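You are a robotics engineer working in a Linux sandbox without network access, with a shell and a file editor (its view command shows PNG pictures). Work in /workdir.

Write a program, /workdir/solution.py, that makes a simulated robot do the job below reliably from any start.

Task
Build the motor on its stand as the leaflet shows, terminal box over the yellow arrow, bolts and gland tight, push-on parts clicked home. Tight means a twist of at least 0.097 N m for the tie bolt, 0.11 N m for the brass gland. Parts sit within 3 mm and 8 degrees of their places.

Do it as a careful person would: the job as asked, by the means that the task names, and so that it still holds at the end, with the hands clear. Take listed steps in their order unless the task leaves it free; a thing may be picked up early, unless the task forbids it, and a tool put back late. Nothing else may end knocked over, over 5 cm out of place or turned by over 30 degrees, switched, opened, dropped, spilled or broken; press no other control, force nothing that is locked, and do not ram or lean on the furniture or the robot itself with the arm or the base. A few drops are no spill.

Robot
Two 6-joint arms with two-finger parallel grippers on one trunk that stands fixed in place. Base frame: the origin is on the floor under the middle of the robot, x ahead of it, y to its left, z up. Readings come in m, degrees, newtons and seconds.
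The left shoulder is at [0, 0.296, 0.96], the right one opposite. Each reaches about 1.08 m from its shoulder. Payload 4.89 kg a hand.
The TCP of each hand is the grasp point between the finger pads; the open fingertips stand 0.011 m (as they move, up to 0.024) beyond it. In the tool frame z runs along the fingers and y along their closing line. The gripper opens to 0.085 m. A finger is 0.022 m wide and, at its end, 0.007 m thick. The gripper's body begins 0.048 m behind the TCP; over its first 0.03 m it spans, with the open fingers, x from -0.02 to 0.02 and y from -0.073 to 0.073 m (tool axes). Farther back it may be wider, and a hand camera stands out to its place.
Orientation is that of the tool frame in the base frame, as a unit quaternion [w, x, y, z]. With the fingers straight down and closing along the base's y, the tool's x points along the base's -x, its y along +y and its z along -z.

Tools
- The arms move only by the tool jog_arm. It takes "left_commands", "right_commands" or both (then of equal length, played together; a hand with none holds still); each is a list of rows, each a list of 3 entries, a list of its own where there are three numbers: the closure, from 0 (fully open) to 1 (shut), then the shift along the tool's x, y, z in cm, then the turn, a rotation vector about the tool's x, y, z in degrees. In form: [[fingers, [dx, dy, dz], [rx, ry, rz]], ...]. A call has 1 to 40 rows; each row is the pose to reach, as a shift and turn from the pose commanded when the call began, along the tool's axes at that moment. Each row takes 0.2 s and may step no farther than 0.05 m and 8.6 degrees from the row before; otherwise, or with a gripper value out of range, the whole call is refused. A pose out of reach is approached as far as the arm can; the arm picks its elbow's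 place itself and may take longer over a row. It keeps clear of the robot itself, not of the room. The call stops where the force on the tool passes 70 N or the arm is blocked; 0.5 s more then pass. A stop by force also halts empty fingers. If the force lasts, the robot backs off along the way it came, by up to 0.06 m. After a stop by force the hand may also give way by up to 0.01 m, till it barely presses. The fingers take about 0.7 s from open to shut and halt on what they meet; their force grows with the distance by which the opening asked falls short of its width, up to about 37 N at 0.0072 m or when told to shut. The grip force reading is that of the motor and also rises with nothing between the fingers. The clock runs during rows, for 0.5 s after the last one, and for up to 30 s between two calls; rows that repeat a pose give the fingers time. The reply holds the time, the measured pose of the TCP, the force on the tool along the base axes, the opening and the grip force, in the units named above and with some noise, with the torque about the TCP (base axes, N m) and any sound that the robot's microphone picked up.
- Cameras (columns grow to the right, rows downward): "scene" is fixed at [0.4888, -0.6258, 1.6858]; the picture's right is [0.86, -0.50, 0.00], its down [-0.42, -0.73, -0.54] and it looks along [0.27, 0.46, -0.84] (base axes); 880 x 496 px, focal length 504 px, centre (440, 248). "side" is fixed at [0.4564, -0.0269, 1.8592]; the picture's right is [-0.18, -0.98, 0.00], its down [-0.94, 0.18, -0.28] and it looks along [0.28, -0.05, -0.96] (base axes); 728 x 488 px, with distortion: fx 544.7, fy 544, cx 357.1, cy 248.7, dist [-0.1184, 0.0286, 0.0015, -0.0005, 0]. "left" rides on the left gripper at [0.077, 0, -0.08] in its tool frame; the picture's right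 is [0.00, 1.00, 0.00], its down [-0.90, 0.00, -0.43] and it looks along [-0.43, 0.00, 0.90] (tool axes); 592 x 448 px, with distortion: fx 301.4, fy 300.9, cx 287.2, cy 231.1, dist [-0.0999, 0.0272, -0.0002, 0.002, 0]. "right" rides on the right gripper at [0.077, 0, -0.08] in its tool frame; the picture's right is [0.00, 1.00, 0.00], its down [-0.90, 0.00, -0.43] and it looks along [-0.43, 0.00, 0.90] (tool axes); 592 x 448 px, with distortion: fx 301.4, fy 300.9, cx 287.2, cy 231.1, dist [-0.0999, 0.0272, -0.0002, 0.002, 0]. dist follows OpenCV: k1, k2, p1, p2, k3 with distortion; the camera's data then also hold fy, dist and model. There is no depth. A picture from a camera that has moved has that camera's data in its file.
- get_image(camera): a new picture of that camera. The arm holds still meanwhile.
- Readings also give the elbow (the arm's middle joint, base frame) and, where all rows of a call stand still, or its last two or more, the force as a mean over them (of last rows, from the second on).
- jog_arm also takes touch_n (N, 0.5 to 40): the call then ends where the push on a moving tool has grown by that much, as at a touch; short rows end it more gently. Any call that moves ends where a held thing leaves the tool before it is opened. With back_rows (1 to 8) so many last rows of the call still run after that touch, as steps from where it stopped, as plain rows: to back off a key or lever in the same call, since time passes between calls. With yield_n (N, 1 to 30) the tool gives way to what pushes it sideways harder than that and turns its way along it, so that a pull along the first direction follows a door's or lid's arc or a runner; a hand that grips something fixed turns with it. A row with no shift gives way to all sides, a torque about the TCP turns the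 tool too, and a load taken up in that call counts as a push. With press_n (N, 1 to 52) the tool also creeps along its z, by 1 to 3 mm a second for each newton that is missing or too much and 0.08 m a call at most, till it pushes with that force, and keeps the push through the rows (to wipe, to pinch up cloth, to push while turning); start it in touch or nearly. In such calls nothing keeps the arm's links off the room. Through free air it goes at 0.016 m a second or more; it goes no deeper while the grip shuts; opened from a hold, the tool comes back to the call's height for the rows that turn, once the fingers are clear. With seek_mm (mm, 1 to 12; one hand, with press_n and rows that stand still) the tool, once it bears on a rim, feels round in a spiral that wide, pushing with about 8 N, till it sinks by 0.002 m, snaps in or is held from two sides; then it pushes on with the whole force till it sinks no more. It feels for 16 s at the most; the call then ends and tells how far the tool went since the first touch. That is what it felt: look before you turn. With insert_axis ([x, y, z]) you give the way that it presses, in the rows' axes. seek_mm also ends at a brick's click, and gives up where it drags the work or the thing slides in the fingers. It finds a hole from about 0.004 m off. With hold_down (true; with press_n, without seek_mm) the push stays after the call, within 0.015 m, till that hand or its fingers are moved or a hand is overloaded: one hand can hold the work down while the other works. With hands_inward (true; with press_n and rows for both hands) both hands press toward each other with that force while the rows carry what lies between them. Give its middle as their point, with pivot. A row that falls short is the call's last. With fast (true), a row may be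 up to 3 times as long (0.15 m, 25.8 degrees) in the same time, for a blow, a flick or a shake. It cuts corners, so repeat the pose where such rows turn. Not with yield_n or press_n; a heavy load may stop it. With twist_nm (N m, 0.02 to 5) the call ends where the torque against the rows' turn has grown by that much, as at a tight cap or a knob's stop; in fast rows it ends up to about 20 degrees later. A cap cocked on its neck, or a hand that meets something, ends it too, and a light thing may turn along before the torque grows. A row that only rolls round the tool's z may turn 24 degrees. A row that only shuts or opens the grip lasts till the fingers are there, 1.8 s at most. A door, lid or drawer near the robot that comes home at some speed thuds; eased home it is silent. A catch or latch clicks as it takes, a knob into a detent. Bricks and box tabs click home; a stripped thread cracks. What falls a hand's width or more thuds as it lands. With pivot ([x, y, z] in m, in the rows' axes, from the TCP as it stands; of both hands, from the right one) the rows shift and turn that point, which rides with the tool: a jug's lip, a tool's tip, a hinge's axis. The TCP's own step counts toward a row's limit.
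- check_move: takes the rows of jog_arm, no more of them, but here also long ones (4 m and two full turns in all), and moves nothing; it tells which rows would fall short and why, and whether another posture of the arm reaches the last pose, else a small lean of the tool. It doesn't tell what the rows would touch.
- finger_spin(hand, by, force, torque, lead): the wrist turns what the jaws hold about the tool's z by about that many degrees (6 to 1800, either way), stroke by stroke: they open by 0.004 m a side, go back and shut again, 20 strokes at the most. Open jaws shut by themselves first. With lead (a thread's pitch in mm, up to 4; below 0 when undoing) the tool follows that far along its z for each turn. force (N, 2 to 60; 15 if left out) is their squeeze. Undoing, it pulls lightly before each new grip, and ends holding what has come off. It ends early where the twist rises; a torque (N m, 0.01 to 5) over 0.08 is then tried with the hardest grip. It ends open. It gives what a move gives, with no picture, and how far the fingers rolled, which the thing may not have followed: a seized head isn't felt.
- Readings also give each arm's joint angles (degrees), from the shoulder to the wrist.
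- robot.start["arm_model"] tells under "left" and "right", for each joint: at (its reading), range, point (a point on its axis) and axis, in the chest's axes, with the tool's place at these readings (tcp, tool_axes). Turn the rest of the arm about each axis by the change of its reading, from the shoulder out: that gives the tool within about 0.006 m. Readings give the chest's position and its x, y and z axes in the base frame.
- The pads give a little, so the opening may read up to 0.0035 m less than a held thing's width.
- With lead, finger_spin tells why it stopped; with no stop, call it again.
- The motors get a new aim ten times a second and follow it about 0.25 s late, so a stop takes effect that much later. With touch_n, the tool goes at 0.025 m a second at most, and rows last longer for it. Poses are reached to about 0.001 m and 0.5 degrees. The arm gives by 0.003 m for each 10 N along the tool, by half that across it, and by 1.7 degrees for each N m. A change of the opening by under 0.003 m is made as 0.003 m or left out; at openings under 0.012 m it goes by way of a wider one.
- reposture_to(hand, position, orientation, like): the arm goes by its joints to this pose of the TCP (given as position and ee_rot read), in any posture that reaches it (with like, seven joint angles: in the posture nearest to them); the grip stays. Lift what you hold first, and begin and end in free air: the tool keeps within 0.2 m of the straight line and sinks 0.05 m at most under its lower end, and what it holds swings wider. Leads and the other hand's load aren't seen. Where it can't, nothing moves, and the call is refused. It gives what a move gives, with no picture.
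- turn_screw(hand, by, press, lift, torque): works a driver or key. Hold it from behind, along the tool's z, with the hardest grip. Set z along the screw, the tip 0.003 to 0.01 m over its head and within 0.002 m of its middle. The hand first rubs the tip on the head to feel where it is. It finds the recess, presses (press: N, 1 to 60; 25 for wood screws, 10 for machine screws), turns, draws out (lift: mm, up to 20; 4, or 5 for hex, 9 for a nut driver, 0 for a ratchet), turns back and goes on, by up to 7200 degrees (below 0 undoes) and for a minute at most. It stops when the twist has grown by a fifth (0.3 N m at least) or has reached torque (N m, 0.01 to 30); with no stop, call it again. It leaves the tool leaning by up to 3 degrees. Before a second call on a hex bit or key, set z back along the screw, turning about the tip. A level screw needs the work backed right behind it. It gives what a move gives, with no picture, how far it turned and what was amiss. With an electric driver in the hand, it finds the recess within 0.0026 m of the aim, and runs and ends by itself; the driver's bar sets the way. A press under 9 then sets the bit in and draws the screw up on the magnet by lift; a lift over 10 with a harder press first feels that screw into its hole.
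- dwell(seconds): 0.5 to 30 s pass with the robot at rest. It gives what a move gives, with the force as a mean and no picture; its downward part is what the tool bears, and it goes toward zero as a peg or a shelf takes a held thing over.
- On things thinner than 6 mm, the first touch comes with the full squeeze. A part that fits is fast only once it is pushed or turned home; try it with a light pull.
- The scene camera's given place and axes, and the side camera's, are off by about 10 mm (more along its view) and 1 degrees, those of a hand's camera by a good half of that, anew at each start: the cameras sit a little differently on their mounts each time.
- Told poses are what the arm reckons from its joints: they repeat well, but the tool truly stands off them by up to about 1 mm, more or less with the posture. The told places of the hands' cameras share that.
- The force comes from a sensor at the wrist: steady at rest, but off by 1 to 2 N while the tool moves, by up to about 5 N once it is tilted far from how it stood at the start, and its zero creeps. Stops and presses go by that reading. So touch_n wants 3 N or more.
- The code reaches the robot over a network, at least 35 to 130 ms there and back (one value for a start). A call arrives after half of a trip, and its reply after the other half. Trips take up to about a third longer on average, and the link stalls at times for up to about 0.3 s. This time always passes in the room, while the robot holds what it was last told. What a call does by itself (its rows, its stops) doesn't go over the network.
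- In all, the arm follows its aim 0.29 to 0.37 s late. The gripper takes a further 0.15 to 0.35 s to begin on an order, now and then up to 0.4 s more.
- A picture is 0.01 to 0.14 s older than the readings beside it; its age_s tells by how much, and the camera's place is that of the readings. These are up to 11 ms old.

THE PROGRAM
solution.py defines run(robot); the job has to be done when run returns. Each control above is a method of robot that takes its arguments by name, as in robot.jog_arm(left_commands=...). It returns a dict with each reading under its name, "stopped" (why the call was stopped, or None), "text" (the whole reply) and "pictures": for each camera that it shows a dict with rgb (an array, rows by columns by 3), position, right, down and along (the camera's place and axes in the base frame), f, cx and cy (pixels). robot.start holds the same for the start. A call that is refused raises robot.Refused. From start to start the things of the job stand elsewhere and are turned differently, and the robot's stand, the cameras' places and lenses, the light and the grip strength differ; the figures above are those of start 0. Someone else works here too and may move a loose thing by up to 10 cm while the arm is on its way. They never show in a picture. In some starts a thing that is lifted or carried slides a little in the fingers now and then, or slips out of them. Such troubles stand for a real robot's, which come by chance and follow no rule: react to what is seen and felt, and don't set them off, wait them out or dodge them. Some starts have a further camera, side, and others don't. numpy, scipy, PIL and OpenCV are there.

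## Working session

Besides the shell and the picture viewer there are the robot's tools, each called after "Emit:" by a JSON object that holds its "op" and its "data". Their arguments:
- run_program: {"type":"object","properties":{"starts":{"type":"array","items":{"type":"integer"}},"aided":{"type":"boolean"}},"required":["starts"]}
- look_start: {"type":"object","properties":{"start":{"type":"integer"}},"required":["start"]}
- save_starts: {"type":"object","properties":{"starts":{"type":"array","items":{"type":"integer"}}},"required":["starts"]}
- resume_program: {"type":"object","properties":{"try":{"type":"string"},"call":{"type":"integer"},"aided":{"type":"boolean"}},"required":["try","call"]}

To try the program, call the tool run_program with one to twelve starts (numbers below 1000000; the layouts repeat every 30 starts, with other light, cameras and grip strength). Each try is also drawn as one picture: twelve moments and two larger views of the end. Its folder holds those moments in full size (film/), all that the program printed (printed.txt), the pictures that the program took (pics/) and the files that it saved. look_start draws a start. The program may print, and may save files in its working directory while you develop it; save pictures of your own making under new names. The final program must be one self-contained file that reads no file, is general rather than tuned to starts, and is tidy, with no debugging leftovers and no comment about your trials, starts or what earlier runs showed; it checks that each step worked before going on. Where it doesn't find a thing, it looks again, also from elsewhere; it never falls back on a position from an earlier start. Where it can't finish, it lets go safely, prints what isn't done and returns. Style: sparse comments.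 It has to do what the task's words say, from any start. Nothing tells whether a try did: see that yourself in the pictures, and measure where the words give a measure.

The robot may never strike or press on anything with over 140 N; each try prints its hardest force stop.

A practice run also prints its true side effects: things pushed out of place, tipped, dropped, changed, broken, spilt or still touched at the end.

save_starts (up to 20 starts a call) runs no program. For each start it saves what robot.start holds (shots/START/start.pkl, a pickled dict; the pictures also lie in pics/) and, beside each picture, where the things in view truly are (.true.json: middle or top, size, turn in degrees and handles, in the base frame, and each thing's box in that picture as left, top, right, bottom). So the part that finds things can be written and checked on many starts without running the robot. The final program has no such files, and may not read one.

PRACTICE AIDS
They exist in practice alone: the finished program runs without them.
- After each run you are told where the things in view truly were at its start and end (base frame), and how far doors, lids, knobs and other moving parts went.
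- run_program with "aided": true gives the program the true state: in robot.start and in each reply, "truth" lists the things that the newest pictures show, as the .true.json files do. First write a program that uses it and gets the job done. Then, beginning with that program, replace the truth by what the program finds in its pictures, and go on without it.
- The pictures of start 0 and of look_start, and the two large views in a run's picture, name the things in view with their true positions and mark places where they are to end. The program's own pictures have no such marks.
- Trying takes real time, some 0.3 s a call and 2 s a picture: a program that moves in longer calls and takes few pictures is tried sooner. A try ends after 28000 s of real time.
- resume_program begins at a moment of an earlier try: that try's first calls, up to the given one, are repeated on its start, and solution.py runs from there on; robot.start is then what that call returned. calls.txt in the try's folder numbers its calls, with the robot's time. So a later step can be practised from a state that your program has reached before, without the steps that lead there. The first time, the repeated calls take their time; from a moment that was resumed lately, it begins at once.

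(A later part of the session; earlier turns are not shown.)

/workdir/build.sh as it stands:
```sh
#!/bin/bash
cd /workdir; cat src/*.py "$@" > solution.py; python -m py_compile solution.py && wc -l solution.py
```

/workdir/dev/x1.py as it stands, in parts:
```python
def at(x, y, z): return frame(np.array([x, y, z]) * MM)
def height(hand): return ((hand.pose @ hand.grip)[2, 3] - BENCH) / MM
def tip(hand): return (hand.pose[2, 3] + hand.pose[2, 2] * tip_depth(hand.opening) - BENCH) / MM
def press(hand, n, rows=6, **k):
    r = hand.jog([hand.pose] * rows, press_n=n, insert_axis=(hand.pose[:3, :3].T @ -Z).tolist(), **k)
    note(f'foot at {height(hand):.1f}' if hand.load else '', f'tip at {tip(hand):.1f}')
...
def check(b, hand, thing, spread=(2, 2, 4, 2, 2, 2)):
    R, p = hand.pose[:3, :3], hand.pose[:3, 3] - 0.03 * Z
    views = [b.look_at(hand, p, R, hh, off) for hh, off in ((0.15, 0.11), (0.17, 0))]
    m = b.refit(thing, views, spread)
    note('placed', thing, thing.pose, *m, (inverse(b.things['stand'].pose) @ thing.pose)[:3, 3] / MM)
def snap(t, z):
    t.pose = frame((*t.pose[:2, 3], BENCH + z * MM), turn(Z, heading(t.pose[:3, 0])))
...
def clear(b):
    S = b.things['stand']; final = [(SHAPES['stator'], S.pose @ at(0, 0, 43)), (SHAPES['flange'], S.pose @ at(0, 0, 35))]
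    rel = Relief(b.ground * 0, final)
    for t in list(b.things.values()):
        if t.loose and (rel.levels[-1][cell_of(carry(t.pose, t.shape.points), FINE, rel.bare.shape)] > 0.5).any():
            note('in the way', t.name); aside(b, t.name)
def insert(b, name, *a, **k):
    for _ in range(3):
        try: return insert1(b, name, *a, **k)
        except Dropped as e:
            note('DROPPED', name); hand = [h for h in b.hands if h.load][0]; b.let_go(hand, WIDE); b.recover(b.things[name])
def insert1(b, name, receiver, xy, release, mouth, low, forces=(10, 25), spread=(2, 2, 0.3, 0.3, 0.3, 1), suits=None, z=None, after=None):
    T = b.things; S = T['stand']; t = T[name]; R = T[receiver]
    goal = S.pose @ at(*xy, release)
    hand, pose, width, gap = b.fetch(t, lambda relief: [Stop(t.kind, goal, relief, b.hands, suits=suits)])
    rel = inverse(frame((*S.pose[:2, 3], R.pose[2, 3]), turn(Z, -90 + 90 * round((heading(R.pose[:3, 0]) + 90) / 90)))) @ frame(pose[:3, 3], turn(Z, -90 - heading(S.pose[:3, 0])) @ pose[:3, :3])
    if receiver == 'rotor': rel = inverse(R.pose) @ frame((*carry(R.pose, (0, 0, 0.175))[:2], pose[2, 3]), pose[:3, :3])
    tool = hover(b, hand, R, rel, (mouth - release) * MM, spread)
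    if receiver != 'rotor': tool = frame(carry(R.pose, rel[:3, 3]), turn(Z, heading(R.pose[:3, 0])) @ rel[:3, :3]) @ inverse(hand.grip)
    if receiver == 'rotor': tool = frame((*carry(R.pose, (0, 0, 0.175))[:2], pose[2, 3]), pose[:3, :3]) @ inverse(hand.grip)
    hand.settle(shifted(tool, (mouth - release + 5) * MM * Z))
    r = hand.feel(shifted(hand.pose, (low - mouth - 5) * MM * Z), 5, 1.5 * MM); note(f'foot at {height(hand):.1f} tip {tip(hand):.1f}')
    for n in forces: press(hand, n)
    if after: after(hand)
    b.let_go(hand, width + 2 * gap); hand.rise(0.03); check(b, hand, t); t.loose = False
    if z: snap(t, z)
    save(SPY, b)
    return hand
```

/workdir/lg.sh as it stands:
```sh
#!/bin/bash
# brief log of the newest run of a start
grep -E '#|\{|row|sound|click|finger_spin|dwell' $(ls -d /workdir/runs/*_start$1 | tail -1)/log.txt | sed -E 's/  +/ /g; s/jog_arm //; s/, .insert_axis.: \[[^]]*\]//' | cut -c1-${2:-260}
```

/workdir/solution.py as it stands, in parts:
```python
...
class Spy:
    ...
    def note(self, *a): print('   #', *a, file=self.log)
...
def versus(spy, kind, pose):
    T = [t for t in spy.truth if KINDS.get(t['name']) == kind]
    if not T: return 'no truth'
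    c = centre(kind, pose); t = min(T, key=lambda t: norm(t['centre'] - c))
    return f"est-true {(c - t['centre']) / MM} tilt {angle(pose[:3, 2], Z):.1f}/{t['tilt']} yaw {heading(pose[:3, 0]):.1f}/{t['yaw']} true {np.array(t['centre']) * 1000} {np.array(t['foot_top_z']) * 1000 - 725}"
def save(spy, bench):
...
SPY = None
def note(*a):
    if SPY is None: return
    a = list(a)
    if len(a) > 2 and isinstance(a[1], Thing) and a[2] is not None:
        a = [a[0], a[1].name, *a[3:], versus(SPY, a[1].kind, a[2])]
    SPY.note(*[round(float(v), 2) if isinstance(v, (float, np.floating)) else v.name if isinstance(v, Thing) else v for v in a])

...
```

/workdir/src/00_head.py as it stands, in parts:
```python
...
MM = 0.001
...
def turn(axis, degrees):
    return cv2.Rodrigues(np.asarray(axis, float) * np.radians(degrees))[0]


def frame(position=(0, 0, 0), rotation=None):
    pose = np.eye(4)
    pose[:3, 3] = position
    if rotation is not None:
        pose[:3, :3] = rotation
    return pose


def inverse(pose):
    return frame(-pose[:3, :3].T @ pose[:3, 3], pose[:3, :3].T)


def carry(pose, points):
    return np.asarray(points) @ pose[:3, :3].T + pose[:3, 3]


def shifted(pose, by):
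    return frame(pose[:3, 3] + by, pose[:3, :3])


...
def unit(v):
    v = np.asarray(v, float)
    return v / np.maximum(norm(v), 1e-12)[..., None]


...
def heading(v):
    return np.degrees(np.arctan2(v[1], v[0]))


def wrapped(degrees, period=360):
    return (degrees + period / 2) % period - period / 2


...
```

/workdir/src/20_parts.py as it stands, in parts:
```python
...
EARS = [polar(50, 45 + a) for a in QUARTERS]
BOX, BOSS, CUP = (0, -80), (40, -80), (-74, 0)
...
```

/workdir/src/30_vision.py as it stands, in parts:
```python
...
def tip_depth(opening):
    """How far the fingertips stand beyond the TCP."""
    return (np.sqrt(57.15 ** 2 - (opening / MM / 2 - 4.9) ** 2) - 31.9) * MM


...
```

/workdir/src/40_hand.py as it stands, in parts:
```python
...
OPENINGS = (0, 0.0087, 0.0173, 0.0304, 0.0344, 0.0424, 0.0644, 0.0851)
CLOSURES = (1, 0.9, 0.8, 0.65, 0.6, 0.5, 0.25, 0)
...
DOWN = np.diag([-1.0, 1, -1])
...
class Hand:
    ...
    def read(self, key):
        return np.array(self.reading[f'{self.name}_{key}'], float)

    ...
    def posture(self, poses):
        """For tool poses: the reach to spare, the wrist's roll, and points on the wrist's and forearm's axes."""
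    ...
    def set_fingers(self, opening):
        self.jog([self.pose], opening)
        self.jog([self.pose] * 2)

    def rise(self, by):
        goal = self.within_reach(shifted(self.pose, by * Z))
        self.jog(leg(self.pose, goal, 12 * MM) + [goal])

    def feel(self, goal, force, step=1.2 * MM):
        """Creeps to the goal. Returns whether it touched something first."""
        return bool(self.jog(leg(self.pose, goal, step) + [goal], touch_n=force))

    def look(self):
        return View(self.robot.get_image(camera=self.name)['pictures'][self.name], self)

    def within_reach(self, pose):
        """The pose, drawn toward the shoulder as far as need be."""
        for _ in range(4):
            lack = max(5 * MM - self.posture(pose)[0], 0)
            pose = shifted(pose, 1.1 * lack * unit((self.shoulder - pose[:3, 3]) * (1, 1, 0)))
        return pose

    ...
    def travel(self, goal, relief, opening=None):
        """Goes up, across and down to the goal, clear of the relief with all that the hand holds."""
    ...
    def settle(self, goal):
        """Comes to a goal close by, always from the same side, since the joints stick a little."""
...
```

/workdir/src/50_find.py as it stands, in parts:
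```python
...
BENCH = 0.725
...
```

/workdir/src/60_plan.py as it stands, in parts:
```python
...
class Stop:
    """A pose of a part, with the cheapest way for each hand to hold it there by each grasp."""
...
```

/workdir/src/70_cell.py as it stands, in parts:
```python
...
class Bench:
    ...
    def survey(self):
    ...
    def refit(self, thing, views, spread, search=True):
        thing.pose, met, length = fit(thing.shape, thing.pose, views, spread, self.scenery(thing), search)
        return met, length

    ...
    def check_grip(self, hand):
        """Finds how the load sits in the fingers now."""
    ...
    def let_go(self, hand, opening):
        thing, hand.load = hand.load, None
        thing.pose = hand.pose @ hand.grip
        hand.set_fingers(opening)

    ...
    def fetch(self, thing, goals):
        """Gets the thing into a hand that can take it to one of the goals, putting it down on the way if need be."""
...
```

```bash
cd /workdir && python - <<'E'
s=open('dev/x1.py').read()
s=s[:s.index("def insert1(")]+'''def insert1(b, name, receiver, xy, release, mouth, forces=(14,), known=True, pushes=(), z=None, look=True):
    T = b.things; S = T['stand']; t = T[name]; R = T[receiver]
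    goal = S.pose @ at(*xy, release)
    hand, pose, width, gap = b.fetch(t, lambda relief: [Stop(t.kind, goal, relief, b.hands)])
    tool = pose @ inverse(hand.grip)
    top = shifted(tool, (mouth - release + 25) * MM * Z)
    b.travel(hand, hand.within_reach(shifted(top, -0.07 * unit(np.cross(tool[:3, 1], -Z)) + 0.01 * Z))); views = [hand.look()]
    b.travel(hand, top); views.append(hand.look())
    b.check_grip(hand)
    before = R.middle
    m = b.refit(R, views, (3, 3, 0.3, 1, 1, 0) if receiver == 'rotor' else (2, 2, 0.3, 0.1, 0.1, 1))
    note('receiver', R, R.pose, *m, (R.middle - before) / MM)
    spin = wrapped(heading(R.pose[:3, 0]) - heading(S.pose[:3, 0]), 90) if receiver != 'rotor' else 0
    base = carry(R.pose, (0, 0, 0.175 if receiver == 'rotor' else R.shape.points[:, 2].max()))
    pose = frame((*(base[:2] + (turn(Z, spin) @ S.pose[:3, :3])[:2, :2] @ np.array(xy) * MM), pose[2, 3]), turn(Z, spin) @ pose[:3, :3])
    tool = pose @ inverse(hand.grip)
    hand.settle(shifted(tool, (mouth - release + 5) * MM * Z))
    for k in range(3):
        h0 = height(hand); press(hand, 7, int(min(h0 - release, 78) / 3) + 6)
        if height(hand) < release + 1.5 or height(hand) > h0 - 2: break
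    if known and height(hand) > release + 2:
        press(hand, 12, 5, seek_mm=3)
    for n in forces: press(hand, n)
    b.let_go(hand, width + 2 * gap); hand.rise(0.03); t.loose = False
    if z: snap(t, z)
    if pushes:
        hand.rise(max(mouth - release - 20, 1) * MM if receiver == 'rotor' else 0.001)
        o = 0.013 if receiver == 'rotor' and t.kind != 'cowl' else 0.0
        R0 = turn(Z, heading(tool[:3, 1]) - 90) @ DOWN
        over = frame((*pose[:2, 3], t.pose[2, 3] + t.shape.points[:, 2].max() + tip_depth(o) + 0.008), R0)
        b.travel(hand, shifted(over, 0.05 * Z), o); hand.settle(shifted(over, 0.05 * Z)); hand.feel(over, 5, 5 * MM)
        for n in pushes: press(hand, n, 8)
        t.pose[2, 3] = BENCH + tip(hand) * MM - t.shape.points[:, 2].max()
        hand.rise(0.06); hand.set_fingers(0.06)
    if look: check(b, hand, t)
    if z: snap(t, z)
    save(SPY, b)
    return hand, tool
def screw(b, name, z, w, lead):
    t = b.things[name]; hand = b.hands[0]
    tool = frame((*t.pose[:2, 3], t.pose[2, 3] + z * MM + tip_depth(w * MM)), turn(Z, heading(t.pose[:3, 3] - b.things['stand'].pose[:3, 3]) + (180 if t.kind == 'bolt' else 20)) @ DOWN)
    if abs(hand.posture(tool)[1]) > 90: tool = tool @ frame(rotation=turn(Z, 180))
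    b.travel(hand, shifted(tool, 0.03 * Z), (w + 10) * MM); hand.settle(shifted(tool, 0.03 * Z)); hand.feel(tool, 5, 3 * MM)
    for k in range(5):
        hand.reading = SPY.finger_spin(hand=hand.name, by=360, torque=0.13, lead=lead); note('tip', tip(hand), hand.read('joint angles')[6]); hand.look(); note(versus(SPY, t.kind, t.pose))
        if 'tight' in hand.reading['text'] or 'twist' in hand.reading['text']: break
    hand.closure = float(np.interp(hand.opening, OPENINGS, CLOSURES)); hand.rise(0.03); check(b, hand, t); save(SPY, b)
'''
open('dev/x1.py','w').write(s)
E
cat > dev/r.py <<'E'
def run(robot):
    spy = Spy(robot); b = Bench(spy); b.survey(); save(spy, b); T = b.things
    clear(b)
    insert(b, 'flange', 'stand', (0, 0), 35, 42, z=35, look=False)
    insert(b, 'bearing', 'flange', (0, 0), 52, 55, z=47.6, look=False)
    insert(b, 'stator', 'flange', (0, 0), 43, 52, z=43, look=False)
    insert(b, 'rotor', 'stator', (0, 0), 12.6, 76, z=12.6, look=False)
    insert(b, 'second bearing', 'rotor', (0, 0), 122.6, 188, z=122.6, look=False, forces=())
    insert(b, 'washer', 'rotor', (0, 0), 134.5, 188, z=132.6, forces=())
    insert(b, 'shield', 'stator', (0, 0), 123, 188, z=123)
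    insert(b, 'first bolt', 'shield', EARS[3], 54, 135, forces=(), known=False)
    screw(b, 'first bolt', 89, 13, 0.8)
    insert(b, 'capacitor', 'stator', CUP, 47, 77, known=False, pushes=(6, 15, 30))
    insert(b, 'block', 'stator', BOX, 67, 91, forces=(), pushes=(6, 15, 30))
    insert(b, 'gland', 'stator', BOSS, 87, 92, known=False, forces=())
    screw(b, 'gland', 13, 20, 1.5)
    insert(b, 'lid', 'stator', BOX, 91, 92, known=False, forces=(), pushes=(6, 15, 30))
    insert(b, 'seal', 'rotor', (0, 0), 149, 188, known=False, forces=(), pushes=(6, 15, 30))
    insert(b, 'fan', 'rotor', (0, 0), 152, 188, known=False, forces=(), pushes=(6, 15, 30))
    insert(b, 'collar', 'rotor', (0, 0), 180, 188, known=False, forces=(), pushes=(6, 15, 30))
    insert(b, 'cowl', 'shield', (0, 0), 127, 190, known=False, forces=(), pushes=(6, 15, 30, 45))
E
./build.sh dev/log.py dev/x1.py dev/r.py
```

```text
1528 solution.py
```

Emit:
{"op": "run_program", "data": {"starts": [9], "aided": true}}

```text
start 9: the program ran to its end; ended at 1863 s after 800 calls; force stops 0; side effects: none; picture: runs/021_start9/film.png
truly, at the start (base frame, m): motor flange middle [0.734, 0.299, 0.735], turned -150.0 degrees; stator frame middle [0.912, 0.304, 0.765], turned 6.0 degrees; rear shield middle [0.669, 0.531, 0.738], turned -126.0 degrees; small rotor middle [0.911, 0.135, 0.813], turned 100.0 degrees; sealed bearing middle [0.682, -0.06, 0.752], turned -87.0 degrees; sealed bearing middle [0.685, -0.12, 0.752], turned -87.0 degrees; preload washer middle [0.688, -0.18, 0.749], turned -87.0 degrees; shaft seal middle [0.691, -0.235, 0.751], turned -87.0 degrees; motor capacitor middle [0.962, 0.031, 0.753], turned -58.0 degrees; terminal block middle [0.659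, 0.079, 0.742], turned -21.0 degrees; tie bolt middle [0.871, -0.13, 0.784], turned -87.0 degrees; tie bolt middle [0.873, -0.178, 0.784], turned -87.0 degrees; tie bolt middle [0.876, -0.226, 0.784], turned -87.0 degrees; tie bolt middle [0.878, -0.274, 0.784], turned -87.0 degrees; brass gland middle [0.955, -0.232, 0.735], turned 5.0 degrees; terminal box lid middle [0.737, 0.004, 0.741], turned 55.0 degrees
truly, at the end (base frame, m): motor flange middle [0.82, 0.099, 0.77], turned -180.0 degrees; stator frame middle [0.797, 0.118, 0.808], turned -90.0 degrees; rear shield middle [0.82, 0.1, 0.856], turned -180.0 degrees; small rotor middle [0.82, 0.1, 0.825], turned 64.0 degrees; sealed bearing middle [0.82, 0.1, 0.778], turned -75.0 degrees; sealed bearing middle [0.82, 0.1, 0.853], turned -75.0 degrees; preload washer middle [0.821, 0.1, 0.86], turned -61.0 degrees; shaft seal middle [0.82, 0.1, 0.873], turned -59.0 degrees; motor capacitor middle [0.854, 0.239, 0.74], turned 122.0 degrees; terminal block middle [0.739, 0.1, 0.811], turned -90.0 degrees; tie bolt middle [0.785, 0.064, 0.821], turned -14.0 degrees; tie bolt middle [0.873, -0.178, 0.784], turned -87.0 degrees; tie bolt middle [0.876, -0.226, 0.784], turned -87.0 degrees; tie bolt middle [0.878, -0.274, 0.784], turned -87.0 degrees; brass gland middle [0.739, 0.057, 0.828], turned 159.0 degrees; terminal box lid middle [0.738, 0.099, 0.824], turned -90.0 degrees
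```

```bash
cd /workdir && ./lg.sh 9 420 | grep -vE "# (plan|saved|inspect)|'touch_n': 7"
```

```text
 # grip flange 0.46 0.53 [ 0.3 0. -0.2] est-true [-0.4 -0.9 0.1] tilt 1.2/8 yaw -1.2/177.0 true [820. 101. 802.] [56. 98.]
 # receiver stand 0.74 921.15 [ 0.6 -0. -0.4] no truth
54 134s l 10 {'press_n': 7} p [820.2 99.7 798.6] F [ 0. -2.7 3.8] o 42.0 g 39 
 # foot at 39.1 tip at 50.7
55 136s l 7 {'press_n': 7} p [820.2 99.7 798.6] F [ 0.1 -2.8 3.8] o 42.0 g 39 
 # foot at 39.1 tip at 50.7
56 139s l 5 {'press_n': 12, 'seek_mm': 3} p [819. 100.7 793.5] F [ 0.3 -0.7 -0.6] o 42.0 g 39 row 5 (left hand): it sank and bears again, or is held from two sides; the commanded pose is now the measured one the left tool went since the first touch: [-0.0011, 0.0009, -0.0051]
 # foot at 34.0 tip at 45.6
57 141s l 6 {'press_n': 14} p [819.1 100.7 793.4] F [-3.7 1.3 11. ] o 42.0 g 38 
 # foot at 33.9 tip at 45.5
 # grip bearing 0.9 0.89 [ 0.4 -0.3 -0.1] est-true [-0.2 -0.3 -0.9] tilt 1.2/1 yaw -15.2/-75.0 true [820. 100. 810.] [79. 90.]
 # receiver flange 0.87 2134.59 [ 0.4 0. -0.5] est-true [ 0.1 -0.3 -0.5] tilt 0.0/0 yaw -0.1/180.0 true [820. 100. 770.] [35. 55.]
84 192s l 8 {'press_n': 7} p [820.4 99.2 803.8] F [-2.2 1.1 7.7] o 32.0 g 38 
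 # foot at 48.7 tip at 54.6
85 194s l 6 {'press_n': 14} p [820.6 99.2 803.6] F [-3.5 2.4 13.9] o 32.0 g 39 
 # foot at 48.5 tip at 54.4
 # grip stator 0.65 0.63 [-0.3 1. -0.2] est-true [-0.5 0.1 0.4] tilt 0.9/1 yaw -89.8/-90.0 true [799. 119. 841.] [ 74. 157.]
 # receiver flange 0.77 888.68 [-0.5 -0.1 -0. ] est-true [-0.5 -0.4 -0.5] tilt 0.0/0 yaw 0.7/180.0 true [820. 100. 770.] [35. 55.]
112 249s l 10 {'press_n': 7} p [782.5 99.8 844.5] F [-1.7 3.2 -5.8] o 34.0 g 38 
 # foot at 44.2 tip at 95.5
113 251s l 6 {'press_n': 14} p [782.5 99.8 844.4] F [0.9 2.4 0.9] o 34.0 g 39 
 # foot at 44.3 tip at 95.4
 # recover rotor 0.93 est-true [ 1.4 1. -1.1] tilt 89.2/90 yaw 131.9/132.0 true [998. 215. 747.] [-8. 52.]
 # grip rotor 0.26 0.28 [-0.3 0.5 1.3] est-true [-0.2 -6.8 32.8] tilt 91.3/58 yaw -107.0/175.0 true [732. 359. 775.] [-18. 118.]
147 324s l 13 {'touch_n': 6} p [732.1 410.7 765.9] F [0. 3.3 1.1] o 11.2 g 39 
148 326s l 21 {'touch_n': 3} p [731.6 409.4 762.8] F [ 0.3 -0.8 -2.7] o 11.2 g 38 row 7 (left hand): touch 
 # grip rotor 0.42 0.67 [18.1 -4.8 -1.1] est-true [-1.4 -0.1 2.2] tilt 8.7/7 yaw -15.3/63.0 true [827. 99. 909.] [ 94. 274.]
 # receiver stator 0.84 429.6 [ 0.3 -1. 0.3] est-true [-0.4 -0.4 0.3] tilt 0.0/0 yaw -89.5/-89.0 true [798. 118. 808.] [ 43. 123.]
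178 390s l 28 {'press_n': 7} p [816.3 99.2 947.6] F [-2.1 3.5 2.2] o 11.2 g 39 
 # foot at 59.6 tip at 202.2
179 395s l 21 {'press_n': 7} p [816.2 99.2 947.6] F [-2.2 3.5 2.3] o 11.2 g 38 
 # foot at 59.6 tip at 202.2
180 404s l 5 {'press_n': 12, 'seek_mm': 3} p [816.2 102. 902.7] F [-2.8 3.1 -2.3] o 11.2 g 39 row 5 (left hand): it sank and bears again, or is held from two sides; the commanded pose is now the measured one the left tool went since the first touch: [0.0, 0.0029, -0.0449]
 # foot at 14.7 tip at 157.1
181 406s l 6 {'press_n': 14} p [816.1 101.9 902.7] F [-3.6 3.3 7.5] o 11.2 g 38 
 # foot at 14.7 tip at 157.2
 # grip second bearing 0.86 0.87 [ 0.5 -0.3 -0.1] est-true [ 0.1 -0.8 -0.3] tilt 0.5/0 yaw -14.9/-75.0 true [820. 100. 943.] [213. 223.]
 # receiver rotor 0.7 498.37 [ 2.9 0.6 -0.1] est-true [ 0.5 -0.2 0. ] tilt 0.3/0 yaw -14.5/64.0 true [820. 100. 825.] [ 13. 188.]
208 461s l 29 {'press_n': 7} p [820.6 99.7 875.1] F [-1.7 -1. 7. ] o 32.0 g 39 
 # foot at 122.8 tip at 125.9
 # grip washer 0.85 0.76 [ 0.4 -0.2 -0.1] est-true [ 0.1 -0.2 -0.8] tilt 0.5/2 yaw -15.4/-60.0 true [821. 100. 940.] [212. 217.]
 # receiver rotor 0.67 411.31 [ 0.4 -0.1 -0. ] est-true [ 0.9 -0.3 -0. ] tilt 0.2/0 yaw -14.5/64.0 true [820. 100. 825.] [ 13. 188.]
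235 515s l 25 {'press_n': 7} p [821.2 99.2 882.6] F [-1. 0. 5.8] o 30.0 g 39 
 # foot at 133.0 tip at 133.3
 # placed washer 0.83 274.46 [ 0.5 0.5 133.1] est-true [-0.2 0.3 -0.3] tilt 0.5/0 yaw -14.9/-60.0 true [821. 99. 860.] [133. 137.]
 # grip shield 0.62 0.63 [ 0.1 -0.2 0.1] est-true [-0. -0.3 0.1] tilt 0.4/0 yaw -0.2/180.0 true [821. 100. 951.] [213. 239.]
 # receiver stator 0.75 1846.28 [-0.2 0.9 0.1] est-true [-0.6 0.5 0.4] tilt 0.1/0 yaw -89.4/-90.0 true [798. 118. 808.] [ 43. 123.]
266 576s l 29 {'press_n': 7} p [820.3 99.7 885. ] F [ 3.3 -1.4 4.7] o 42.0 g 38 
 # foot at 121.9 tip at 137.1
267 578s l 6 {'press_n': 14} p [820. 99.5 880.6] F [-0.8 -1.8 12.1] o 42.0 g 39 
 # foot at 117.5 tip at 132.7
 # placed shield 0.72 867.36 [ 0.3 -0.3 119. ] est-true [-0.1 -0.5 0.4] tilt 0.3/0 yaw 0.1/-180.0 true [820. 100. 856.] [118. 144.]
 # grip first bolt 0.67 0.78 [-0.6 -2.8 0.6] est-true [-0.2 0.3 0.1] tilt 1.5/1 yaw 89.7/-31.0 true [784. 63. 935.] [160. 259.]
 # receiver shield 0.58 718.16 [-1.5 -1.1 -0.2] est-true [-1.5 -1.6 4.6] tilt 0.0/0 yaw 0.3/-180.0 true [820. 100. 856.] [118. 144.]
301 649s r 32 {'press_n': 7} p [782.9 61.3 936. ] F [ 0.7 -0.6 1.4] o 12.8 g 39 
 # foot at 100.4 tip at 186.0
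302 654s r 21 {'press_n': 7} p [782.9 61.6 910.3] F [1.2 0.1 1.5] o 12.8 g 39 
 # foot at 74.7 tip at 160.3
303 657s r 12 {'press_n': 7} p [782.7 61.7 895.8] F [1.5 0.1 1.4] o 12.8 g 39 
 # foot at 60.2 tip at 145.8
 # placed first bolt 0.83 197.95 [ 36.6 -35.5 54. ] est-true [-0.6 -0.7 3. ] tilt 0.5/0 yaw 90.5/-29.0 true [785. 64. 825.] [ 51. 150.]
317 689s l 13 {'touch_n': 5} p [784.9 63.2 892.4] F [ 0.3 0.3 -0.3] o 22.4 g 0 
318 708s finger_spin l {'hand': 'left', 'by': 360, 'torque': 0.13, 'lead': 0.8} p [784.2 63.8 891.6] F [ 0.4 -0.2 -0.2] o 22.0 g 0 fingers rolled: 360.0 | strokes: 3
 # tip 141.68 -117.8
 # est-true [-0.6 -0.7 3. ] tilt 0.5/0 yaw 90.5/-14.0 true [785. 64. 825.] [ 50. 149.]
320 736s finger_spin l {'hand': 'left', 'by': 360, 'torque': 0.13, 'lead': 0.8} p [784.5 64.2 890.3] F [ 0.4 0. -0.3] o 20.0 g 0 fingers rolled: 360.0 | strokes: 3
 # tip 140.28 -117.9
 # est-true [-0.6 -0.7 4. ] tilt 0.5/0 yaw 90.5/-14.0 true [785. 64. 824.] [ 49. 148.]
322 764s finger_spin l {'hand': 'left', 'by': 360, 'torque': 0.13, 'lead': 0.8} p [784.6 64.3 889.6] F [ 0.3 0.6 -0.4] o 20.0 g 0 fingers rolled: 360.0 | strokes: 3
 # tip 139.58 -117.4
 # est-true [-0.6 -0.7 5. ] tilt 0.5/0 yaw 90.5/-14.0 true [785. 64. 823.] [ 48. 147.]
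324 792s finger_spin l {'hand': 'left', 'by': 360, 'torque': 0.13, 'lead': 0.8} p [784.7 64.2 888.1] F [ 0. 0.3 -0.6] o 20.0 g 0 fingers rolled: 360.0 | strokes: 3
 # tip 138.08 -117.7
 # est-true [-0.6 -0.7 6. ] tilt 0.5/0 yaw 90.5/-14.0 true [785. 64. 822.] [ 47. 146.]
326 820s finger_spin l {'hand': 'left', 'by': 360, 'torque': 0.13, 'lead': 0.8} p [784.8 64.2 887.3] F [ 0.2 0.2 -0.4] o 20.0 g 0 fingers rolled: 360.0 | strokes: 3
 # tip 137.28 -117.7
 # est-true [-0.6 -0.7 7. ] tilt 0.5/0 yaw 90.5/-14.0 true [785. 64. 821.] [ 46. 145.]
 # placed first bolt 0.43 131.84 [ 36.7 -35.6 56. ] est-true [-0.6 -0.8 9.1] tilt 0.2/0 yaw 90.8/-14.0 true [785. 64. 821.] [ 46. 145.]
 # grip capacitor 0.2 0.28 [ 0.2 -6.6 3.7] est-true [ -0.7 -22.6 -24.2] tilt 7.5/60 yaw -90.1/-68.0 true [821. 193. 882.] [127. 186.]
 # receiver stator 0.53 1193.32 [-0.2 -2.2 0.2] est-true [-0.8 -1.8 0.5] tilt 0.1/0 yaw -89.3/-90.0 true [798. 118. 808.] [ 43. 123.]
357 878s l 17 {'press_n': 7} p [818.8 176.2 829.8] F [-2.4 0.5 6. ] o 29.2 g 39 
 # foot at 45.9 tip at 81.1
358 880s l 6 {'press_n': 14} p [818.8 176.2 829.6] F [-5.1 1. 13.3] o 29.2 g 39 
 # foot at 45.7 tip at 80.9
369 903s l 14 {'touch_n': 5} p [818. 171.5 859.3] F [0.1 0.1 0.1] o 0.0 g 30 
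370 906s l 8 {'press_n': 6} p [818.3 171.4 838.7] F [-0.2 0.2 -0.3] o 0.0 g 30 
 # tip at 88.7
371 908s l 8 {'press_n': 15} p [818.9 171.7 800.1] F [-2.2 1.8 6.9] o 0.0 g 29 
 # tip at 50.1
372 910s l 8 {'press_n': 30} p [818.9 171.7 800. ] F [-9.1 3.4 30.9] o 0.0 g 29 
 # tip at 50.0
 # placed capacitor 0.57 183.32 [-71.7 -0.8 -5.3] est-true [-34.7 -66.9 7.4] tilt 1.3/90 yaw -89.3/122.0 true [854. 239. 740.] [-5. 36.]
 # grip block 0.83 0.81 [-0.4 0. -0. ] est-true [1. 0.5 0.1] tilt 1.7/0 yaw 89.9/-90.0 true [740. 99. 858.] [116. 150.]
 # receiver stator 0.56 1395.47 [0.8 0.9 0.1] est-true [ 1. -0.9 0.6] tilt 0.1/0 yaw -90.1/-90.0 true [797. 118. 808.] [ 43. 123.]
407 983s r 15 {'press_n': 7} p [738.9 98.7 844.6] F [-1.4 -1. 7.6] o 32.0 g 39 
 # foot at 68.8 tip at 95.5
408 985s r 6 {'press_n': 7} p [738.9 98.8 844.6] F [-1. -1. 6.] o 32.0 g 39 
 # foot at 68.8 tip at 95.5
418 1007s r 14 {'touch_n': 5} p [740.7 98.6 861.5] F [ 0.6 -0.8 0.3] o 0.0 g 31 
419 1009s r 8 {'press_n': 6} p [740.6 98.6 851.5] F [-1.1 -1.6 6.2] o 0.0 g 29 
 # tip at 101.5
420 1012s r 8 {'press_n': 15} p [740.6 98.6 851.4] F [-2.9 -2.6 14.9] o 0.0 g 29 
 # tip at 101.4
421 1014s r 8 {'press_n': 30} p [740.5 98.6 851.3] F [-6.5 -5.6 31.1] o 0.0 g 29 
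 # tip at 101.3
 # placed block 0.97 373.42 [ 1.3 -80.2 69.6] est-true [0.6 0.4 0.3] tilt 1.6/0 yaw 89.5/-90.0 true [739. 98. 811.] [ 69. 103.]
 # grip gland 0.68 0.7 [ 0.7 -0.6 -0.1] est-true [ 1.4 -0.2 -1.3] tilt 90.4/93 yaw 44.7/45.0 true [650. 25. 758.] [22. 44.]
445 1060s r 6 {'touch_n': 6} p [649.3 24.5 760.9] F [ 0.7 -1.1 -0.1] o 22.8 g 39 
446 1063s r 20 {'touch_n': 3} p [649. 25.1 755. ] F [ 0.3 -1.1 0.9] o 22.8 g 39 row 12 (right hand): touch 
 # grip gland 0.62 0.69 [ 0.3 -0.4 -0. ] est-true [ 0.5 -1.1 -1.6] tilt 89.6/92 yaw 44.6/45.0 true [650. 24. 757.] [21. 42.]
470 1111s l 6 {'touch_n': 6} p [648.5 25.4 760.3] F [-0.3 -0.2 0. ] o 22.8 g 39 
471 1114s l 19 {'touch_n': 3} p [649.3 25.3 754.8] F [-0.1 0. 0.2] o 22.8 g 39 row 13 (left hand): touch 
 # grip gland 0.62 0.68 [ 0.8 -0.5 -0. ] est-true [ 0.7 -1.6 -1.2] tilt 89.5/92 yaw 44.9/45.0 true [650. 25. 757.] [22. 43.]
490 1148s l 6 {'touch_n': 6} p [649. 25.2 760.6] F [-0.4 -0.1 -0.9] o 22.8 g 39 
491 1151s l 19 {'touch_n': 3} p [648.5 24.9 754.9] F [-0.1 -0.3 0.2] o 22.8 g 39 row 12 (left hand): touch 
 # grip gland 0.6 0.77 [-0.2 0.2 2.7] est-true [-0.1 -0.8 0.9] tilt 89.2/92 yaw 45.1/45.0 true [650. 25. 757.] [22. 43.]
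510 1185s l 6 {'touch_n': 6} p [650.3 24.2 757.9] F [ 0.4 -0.3 -0.6] o 22.8 g 39 
511 1188s l 20 {'touch_n': 3} p [650.3 24. 753.7] F [-0.2 -0.2 0. ] o 22.8 g 39 row 9 (left hand): touch 
 # grip gland 0.71 0.73 [0.3 0.2 0.2] est-true [-0.8 -0. 1. ] tilt 0.7/1 yaw 150.2/149.0 true [741. 60. 856.] [116. 147.]
 # receiver stator 0.53 1157.32 [-0.4 -0.3 0.6] est-true [ 0.5 -1.2 1.2] tilt 0.1/0 yaw -89.4/-90.0 true [797. 118. 808.] [ 43. 123.]
542 1254s r 8 {'press_n': 7} p [731.1 42.6 849.6] F [-4.2 -4.2 6.8] o 22.8 g 39 
 # foot at 92.1 tip at 106.9
543 1256s r 7 {'press_n': 7} p [731.1 42.6 849.6] F [-4.2 -4. 6.9] o 22.8 g 39 
 # foot at 92.1 tip at 106.9
 # placed gland 0.87 144.38 [ 43.4 -80.8 94.5] est-true [ 0.7 -0.7 2.6] tilt 1.2/0 yaw 149.9/149.0 true [739. 57. 832.] [ 92. 123.]
558 1292s l 13 {'touch_n': 5} p [739.2 56.6 857.2] F [-0.2 -0.4 -0.7] o 29.2 g 0 
559 1312s finger_spin l {'hand': 'left', 'by': 360, 'torque': 0.13, 'lead': 1.5} p [739. 56.7 856.2] F [ 0.1 -0.3 -0.8] o 33.6 g 0 fingers rolled: 360.0 | strokes: 3
 # tip 107.2 -113.7
 # est-true [ 0.7 -0.7 3.6] tilt 1.2/0 yaw 149.9/169.0 true [739. 57. 831.] [ 90. 121.]
561 1340s finger_spin l {'hand': 'left', 'by': 360, 'torque': 0.13, 'lead': 1.5} p [739.2 57.5 855.2] F [ 0. -0.3 -0.4] o 29.6 g 0 fingers rolled: 360.0 | strokes: 3
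 # tip 105.81 -114.0
 # est-true [ 0.7 -0.7 5.6] tilt 1.2/0 yaw 149.9/168.0 true [739. 57. 829.] [ 89. 120.]
563 1368s finger_spin l {'hand': 'left', 'by': 360, 'torque': 0.13, 'lead': 1.5} p [738.9 57.5 853.6] F [-0.3 0. -0.4] o 29.6 g 0 fingers rolled: 360.0 | strokes: 3
 # tip 104.22 -113.7
 # est-true [ 0.7 -0.7 6.6] tilt 1.2/0 yaw 149.9/169.0 true [739. 57. 828.] [ 87. 118.]
565 1380s finger_spin l {'hand': 'left', 'by': 360, 'torque': 0.13, 'lead': 1.5} p [738.9 57.5 853.7] F [-0.1 -0.3 -0.7] o 29.6 g 0 the twist at the wrist rose to the torque asked for fingers rolled: 1.0 | strokes: 2
 # tip 104.32 -122.8
 # est-true [ 0.7 -0.7 6.6] tilt 1.2/0 yaw 149.9/159.0 true [739. 57. 828.] [ 87. 118.]
 # placed gland 0.75 230.76 [ 42.5 -82.1 87.9] est-true [-0.2 0.6 -0. ] tilt 2.4/0 yaw 151.5/159.0 true [739. 57. 828.] [ 87. 118.]
 # grip lid 0.35 0.67 [-1.7 0. -7.9] est-true [ -4.9 0.4 -24.9] tilt 2.2/53 yaw 89.9/-91.0 true [743. 100. 870.] [124. 166.]
 # receiver stator 0.54 1069.35 [2.1 2.6 0.2] est-true [2.6 1.5 1.4] tilt 0.1/0 yaw -89.3/-90.0 true [797. 118. 808.] [ 43. 123.]
602 1463s r 7 {'press_n': 7} p [725. 99.7 856.1] F [-1. -0.7 7. ] o 44.0 g 37 
 # foot at 87.4 tip at 112.5
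612 1485s r 14 {'touch_n': 5} p [740.9 99.7 885.8] F [-1. 0. 0.5] o 0.0 g 29 row 10 (right hand): touch 
613 1487s r 8 {'press_n': 6} p [740.9 99.8 885.4] F [-1.8 -0.4 5.6] o 0.0 g 29 
 # tip at 135.4
614 1490s r 8 {'press_n': 15} p [741.4 100.4 884.8] F [-3.8 -2.1 14.8] o 0.0 g 29 
 # tip at 134.8
615 1492s r 8 {'press_n': 30} p [741.4 100.8 884.4] F [-8.7 -2.8 30.6] o 0.0 g 29 
 # tip at 134.4
 # placed lid 0.66 327.71 [ -0.2 -76. 110.5] est-true [-7.9 -0.1 -1.9] tilt 1.2/39 yaw 90.3/-90.0 true [752. 100. 848.] [103. 143.]
 # grip seal 0.8 0.8 [ 1.4 -0.6 0.1] est-true [ 1.2 -0.2 -1.3] tilt 0.2/2 yaw -15.2/-60.0 true [820. 99. 943.] [213. 222.]
 # receiver rotor 0.58 113.38 [-1.7 0.3 -0. ] est-true [-0.7 -0. -0. ] tilt 0.2/0 yaw -14.5/64.0 true [820. 100. 825.] [ 13. 188.]
646 1556s l 20 {'press_n': 7} p [815.3 100.8 937.4] F [0.1 0.5 8.3] o 22.0 g 38 
 # foot at 184.8 tip at 187.8
647 1560s l 17 {'press_n': 7} p [814.6 100.4 908.1] F [0.7 0.6 0.3] o 22.0 g 40 
 # foot at 155.5 tip at 158.4
648 1562s l 8 {'press_n': 7} p [814.6 100.7 895.8] F [-0.1 -1.3 8.6] o 22.0 g 39 
 # foot at 143.2 tip at 146.1
657 1581s l 13 {'touch_n': 5} p [819.2 99.9 909.4] F [ 0.7 -0.4 -0.6] o 12.8 g 0 
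658 1583s l 8 {'press_n': 6} p [819.1 99.9 901.5] F [-0.3 0. 5.4] o 12.8 g 0 
 # tip at 151.3
659 1585s l 8 {'press_n': 15} p [819. 99.9 901.5] F [-2.2 1. 14.7] o 12.8 g 0 
 # tip at 151.3
660 1588s l 8 {'press_n': 30} p [818.9 99.8 901.5] F [-6.3 2.3 30.5] o 13.2 g 1 
 # tip at 151.3
 # placed seal 0.85 132.04 [ 0.1 -0.5 143.3] est-true [-0.3 -0.4 -1. ] tilt 0.5/0 yaw -15.1/-59.0 true [820. 100. 873.] [144. 152.]
 # grip fan 0.84 0.83 [-0. 0.1 0.1] no truth
 # receiver rotor 0.74 38.03 [0.4 0. 0. ] est-true [-0.3 -0. -0. ] tilt 0.2/0 yaw -14.5/64.0 true [820. 100. 825.] [ 13. 188.]
691 1651s r 19 {'press_n': 7} p [816.7 93.6 918.5] F [ 0.2 -0.3 5.3] o 23.6 g 38 
 # foot at 153.3 tip at 169.6
696 1660s r 10 p [787.6 78.4 988.7] F [-0.3 -1.2 -0.8] o 12.4 g 0 right hand out of reach, approached as far as the arm can: row 7 (row 7: joint 3 at its end (1 is at the shoulder); short by 0.015 m and 0.0 degrees)
697 1661s r 11 p [788.7 79. 988. ] F [-0.1 -1. -0.1] o 12.4 g 0 right hand out of reach, approached as far as the arm can: row 2 (row 2: joint 3 at its end (1 is at the shoulder); short by 0.008 m and 0.0 degrees)
698 1662s r 11 p [789.5 79.7 987.8] F [ 0.2 -1.1 -0.1] o 12.4 g 0 right hand out of reach, approached as far as the arm can: row 2 (row 2: joint 3 at its end (1 is at the shoulder); short by 0.008 m and 0.0 degrees)
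699 1663s r 11 p [790.8 80.6 987.5] F [ 0.4 -1.1 0.1] o 12.4 g 0 right hand out of reach, approached as far as the arm can: row 2 (row 2: joint 3 at its end (1 is at the shoulder); short by 0.008 m and 0.0 degrees)
700 1664s r 11 p [791.1 81.7 987.3] F [ 0.4 -1. -0.4] o 12.4 g 0 right hand out of reach, approached as far as the arm can: row 2 (row 2: joint 3 at its end (1 is at the shoulder); short by 0.008 m and 0.0 degrees)
701 1666s r 15 {'touch_n': 5} p [794. 83.4 979.2] F [ 0.1 -1. 0.2] o 12.4 g 0 right hand out of reach, approached as far as the arm can: row 4 (row 4: joint 3 at its end (1 is at the shoulder); short by 0.006 m and 0.0 degrees)
702 1668s r 8 {'press_n': 6} p [794.4 83.6 958.9] F [ 0.7 -0.4 -0.7] o 12.4 g 0 
 # tip at 208.7
703 1671s r 8 {'press_n': 15} p [794.3 83.8 914.8] F [-0.6 -1.7 6.7] o 12.4 g 0 
 # tip at 164.6
704 1673s r 8 {'press_n': 30} p [794.4 83.2 914.3] F [-6.8 -4.6 30.7] o 13.2 g 2 
 # tip at 164.1
 # placed fan 0.91 541.09 [ -0.1 -0.3 153.5] no truth
 # grip collar 0.92 0.92 [ 0.2 -0.3 -0. ] no truth
 # receiver rotor 0.71 83.55 [ 0.1 -0.9 -0. ] est-true [-0.2 -0.9 -0. ] tilt 0.3/0 yaw -14.5/64.0 true [820. 100. 825.] [ 13. 188.]
736 1735s l 10 {'press_n': 7} p [816.6 100.5 933.1] F [-0.6 0.5 7.4] o 18.8 g 39 
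 # foot at 180.1 tip at 183.3
746 1757s l 13 {'touch_n': 5} p [819.7 97.9 946.4] F [-0.5 -0.7 -0.3] o 12.8 g 0 
747 1760s l 8 {'press_n': 6} p [820.2 98. 937.5] F [-0.7 -0.4 5.7] o 12.8 g 0 
 # tip at 187.3
748 1762s l 8 {'press_n': 15} p [820.2 98.3 937.2] F [-0.6 -1.2 15.4] o 13.2 g 1 
 # tip at 187.0
749 1764s l 8 {'press_n': 30} p [820.1 98. 936.8] F [-1.3 0.3 29. ] o 13.6 g 3 
 # tip at 186.6
 # placed collar 0.93 137.77 [ -0.2 0.1 180. ] no truth
 # grip cowl 0.7 0.72 [-0.1 -0.1 -0.1] no truth
 # receiver shield 0.61 99.85 [ 1.2 0.9 -0. ] est-true [-0.3 -0.7 4.6] tilt 0.0/0 yaw 0.3/-180.0 true [820. 100. 856.] [118. 144.]
779 1822s l 28 {'press_n': 7} p [819.9 99.2 950.2] F [-0.8 -0.4 5.2] o 35.2 g 38 
 # foot at 127.3 tip at 201.4
789 1845s l 13 {'touch_n': 5} p [819.9 99.3 972.9] F [-0.5 -0.8 -0.4] o 0.0 g 32 
790 1847s l 8 {'press_n': 6} p [820.1 99.4 963.6] F [-1.3 -0.2 4.9] o 0.0 g 29 
 # tip at 213.6
791 1849s l 8 {'press_n': 15} p [820.2 99.4 963.4] F [-2.2 0.1 15.5] o 0.0 g 29 
 # tip at 213.4
792 1852s l 8 {'press_n': 30} p [820.1 99.2 962.4] F [-3.3 0.5 31. ] o 0.0 g 29 heard: snap
 # tip at 212.4
793 1854s l 8 {'press_n': 45} p [820. 99.2 962.3] F [-4.3 0.9 44.9] o 0.0 g 29 
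 # tip at 212.3
 # placed cowl 0.75 2149.86 [ 0.3 -0.7 126.8] no truth
```

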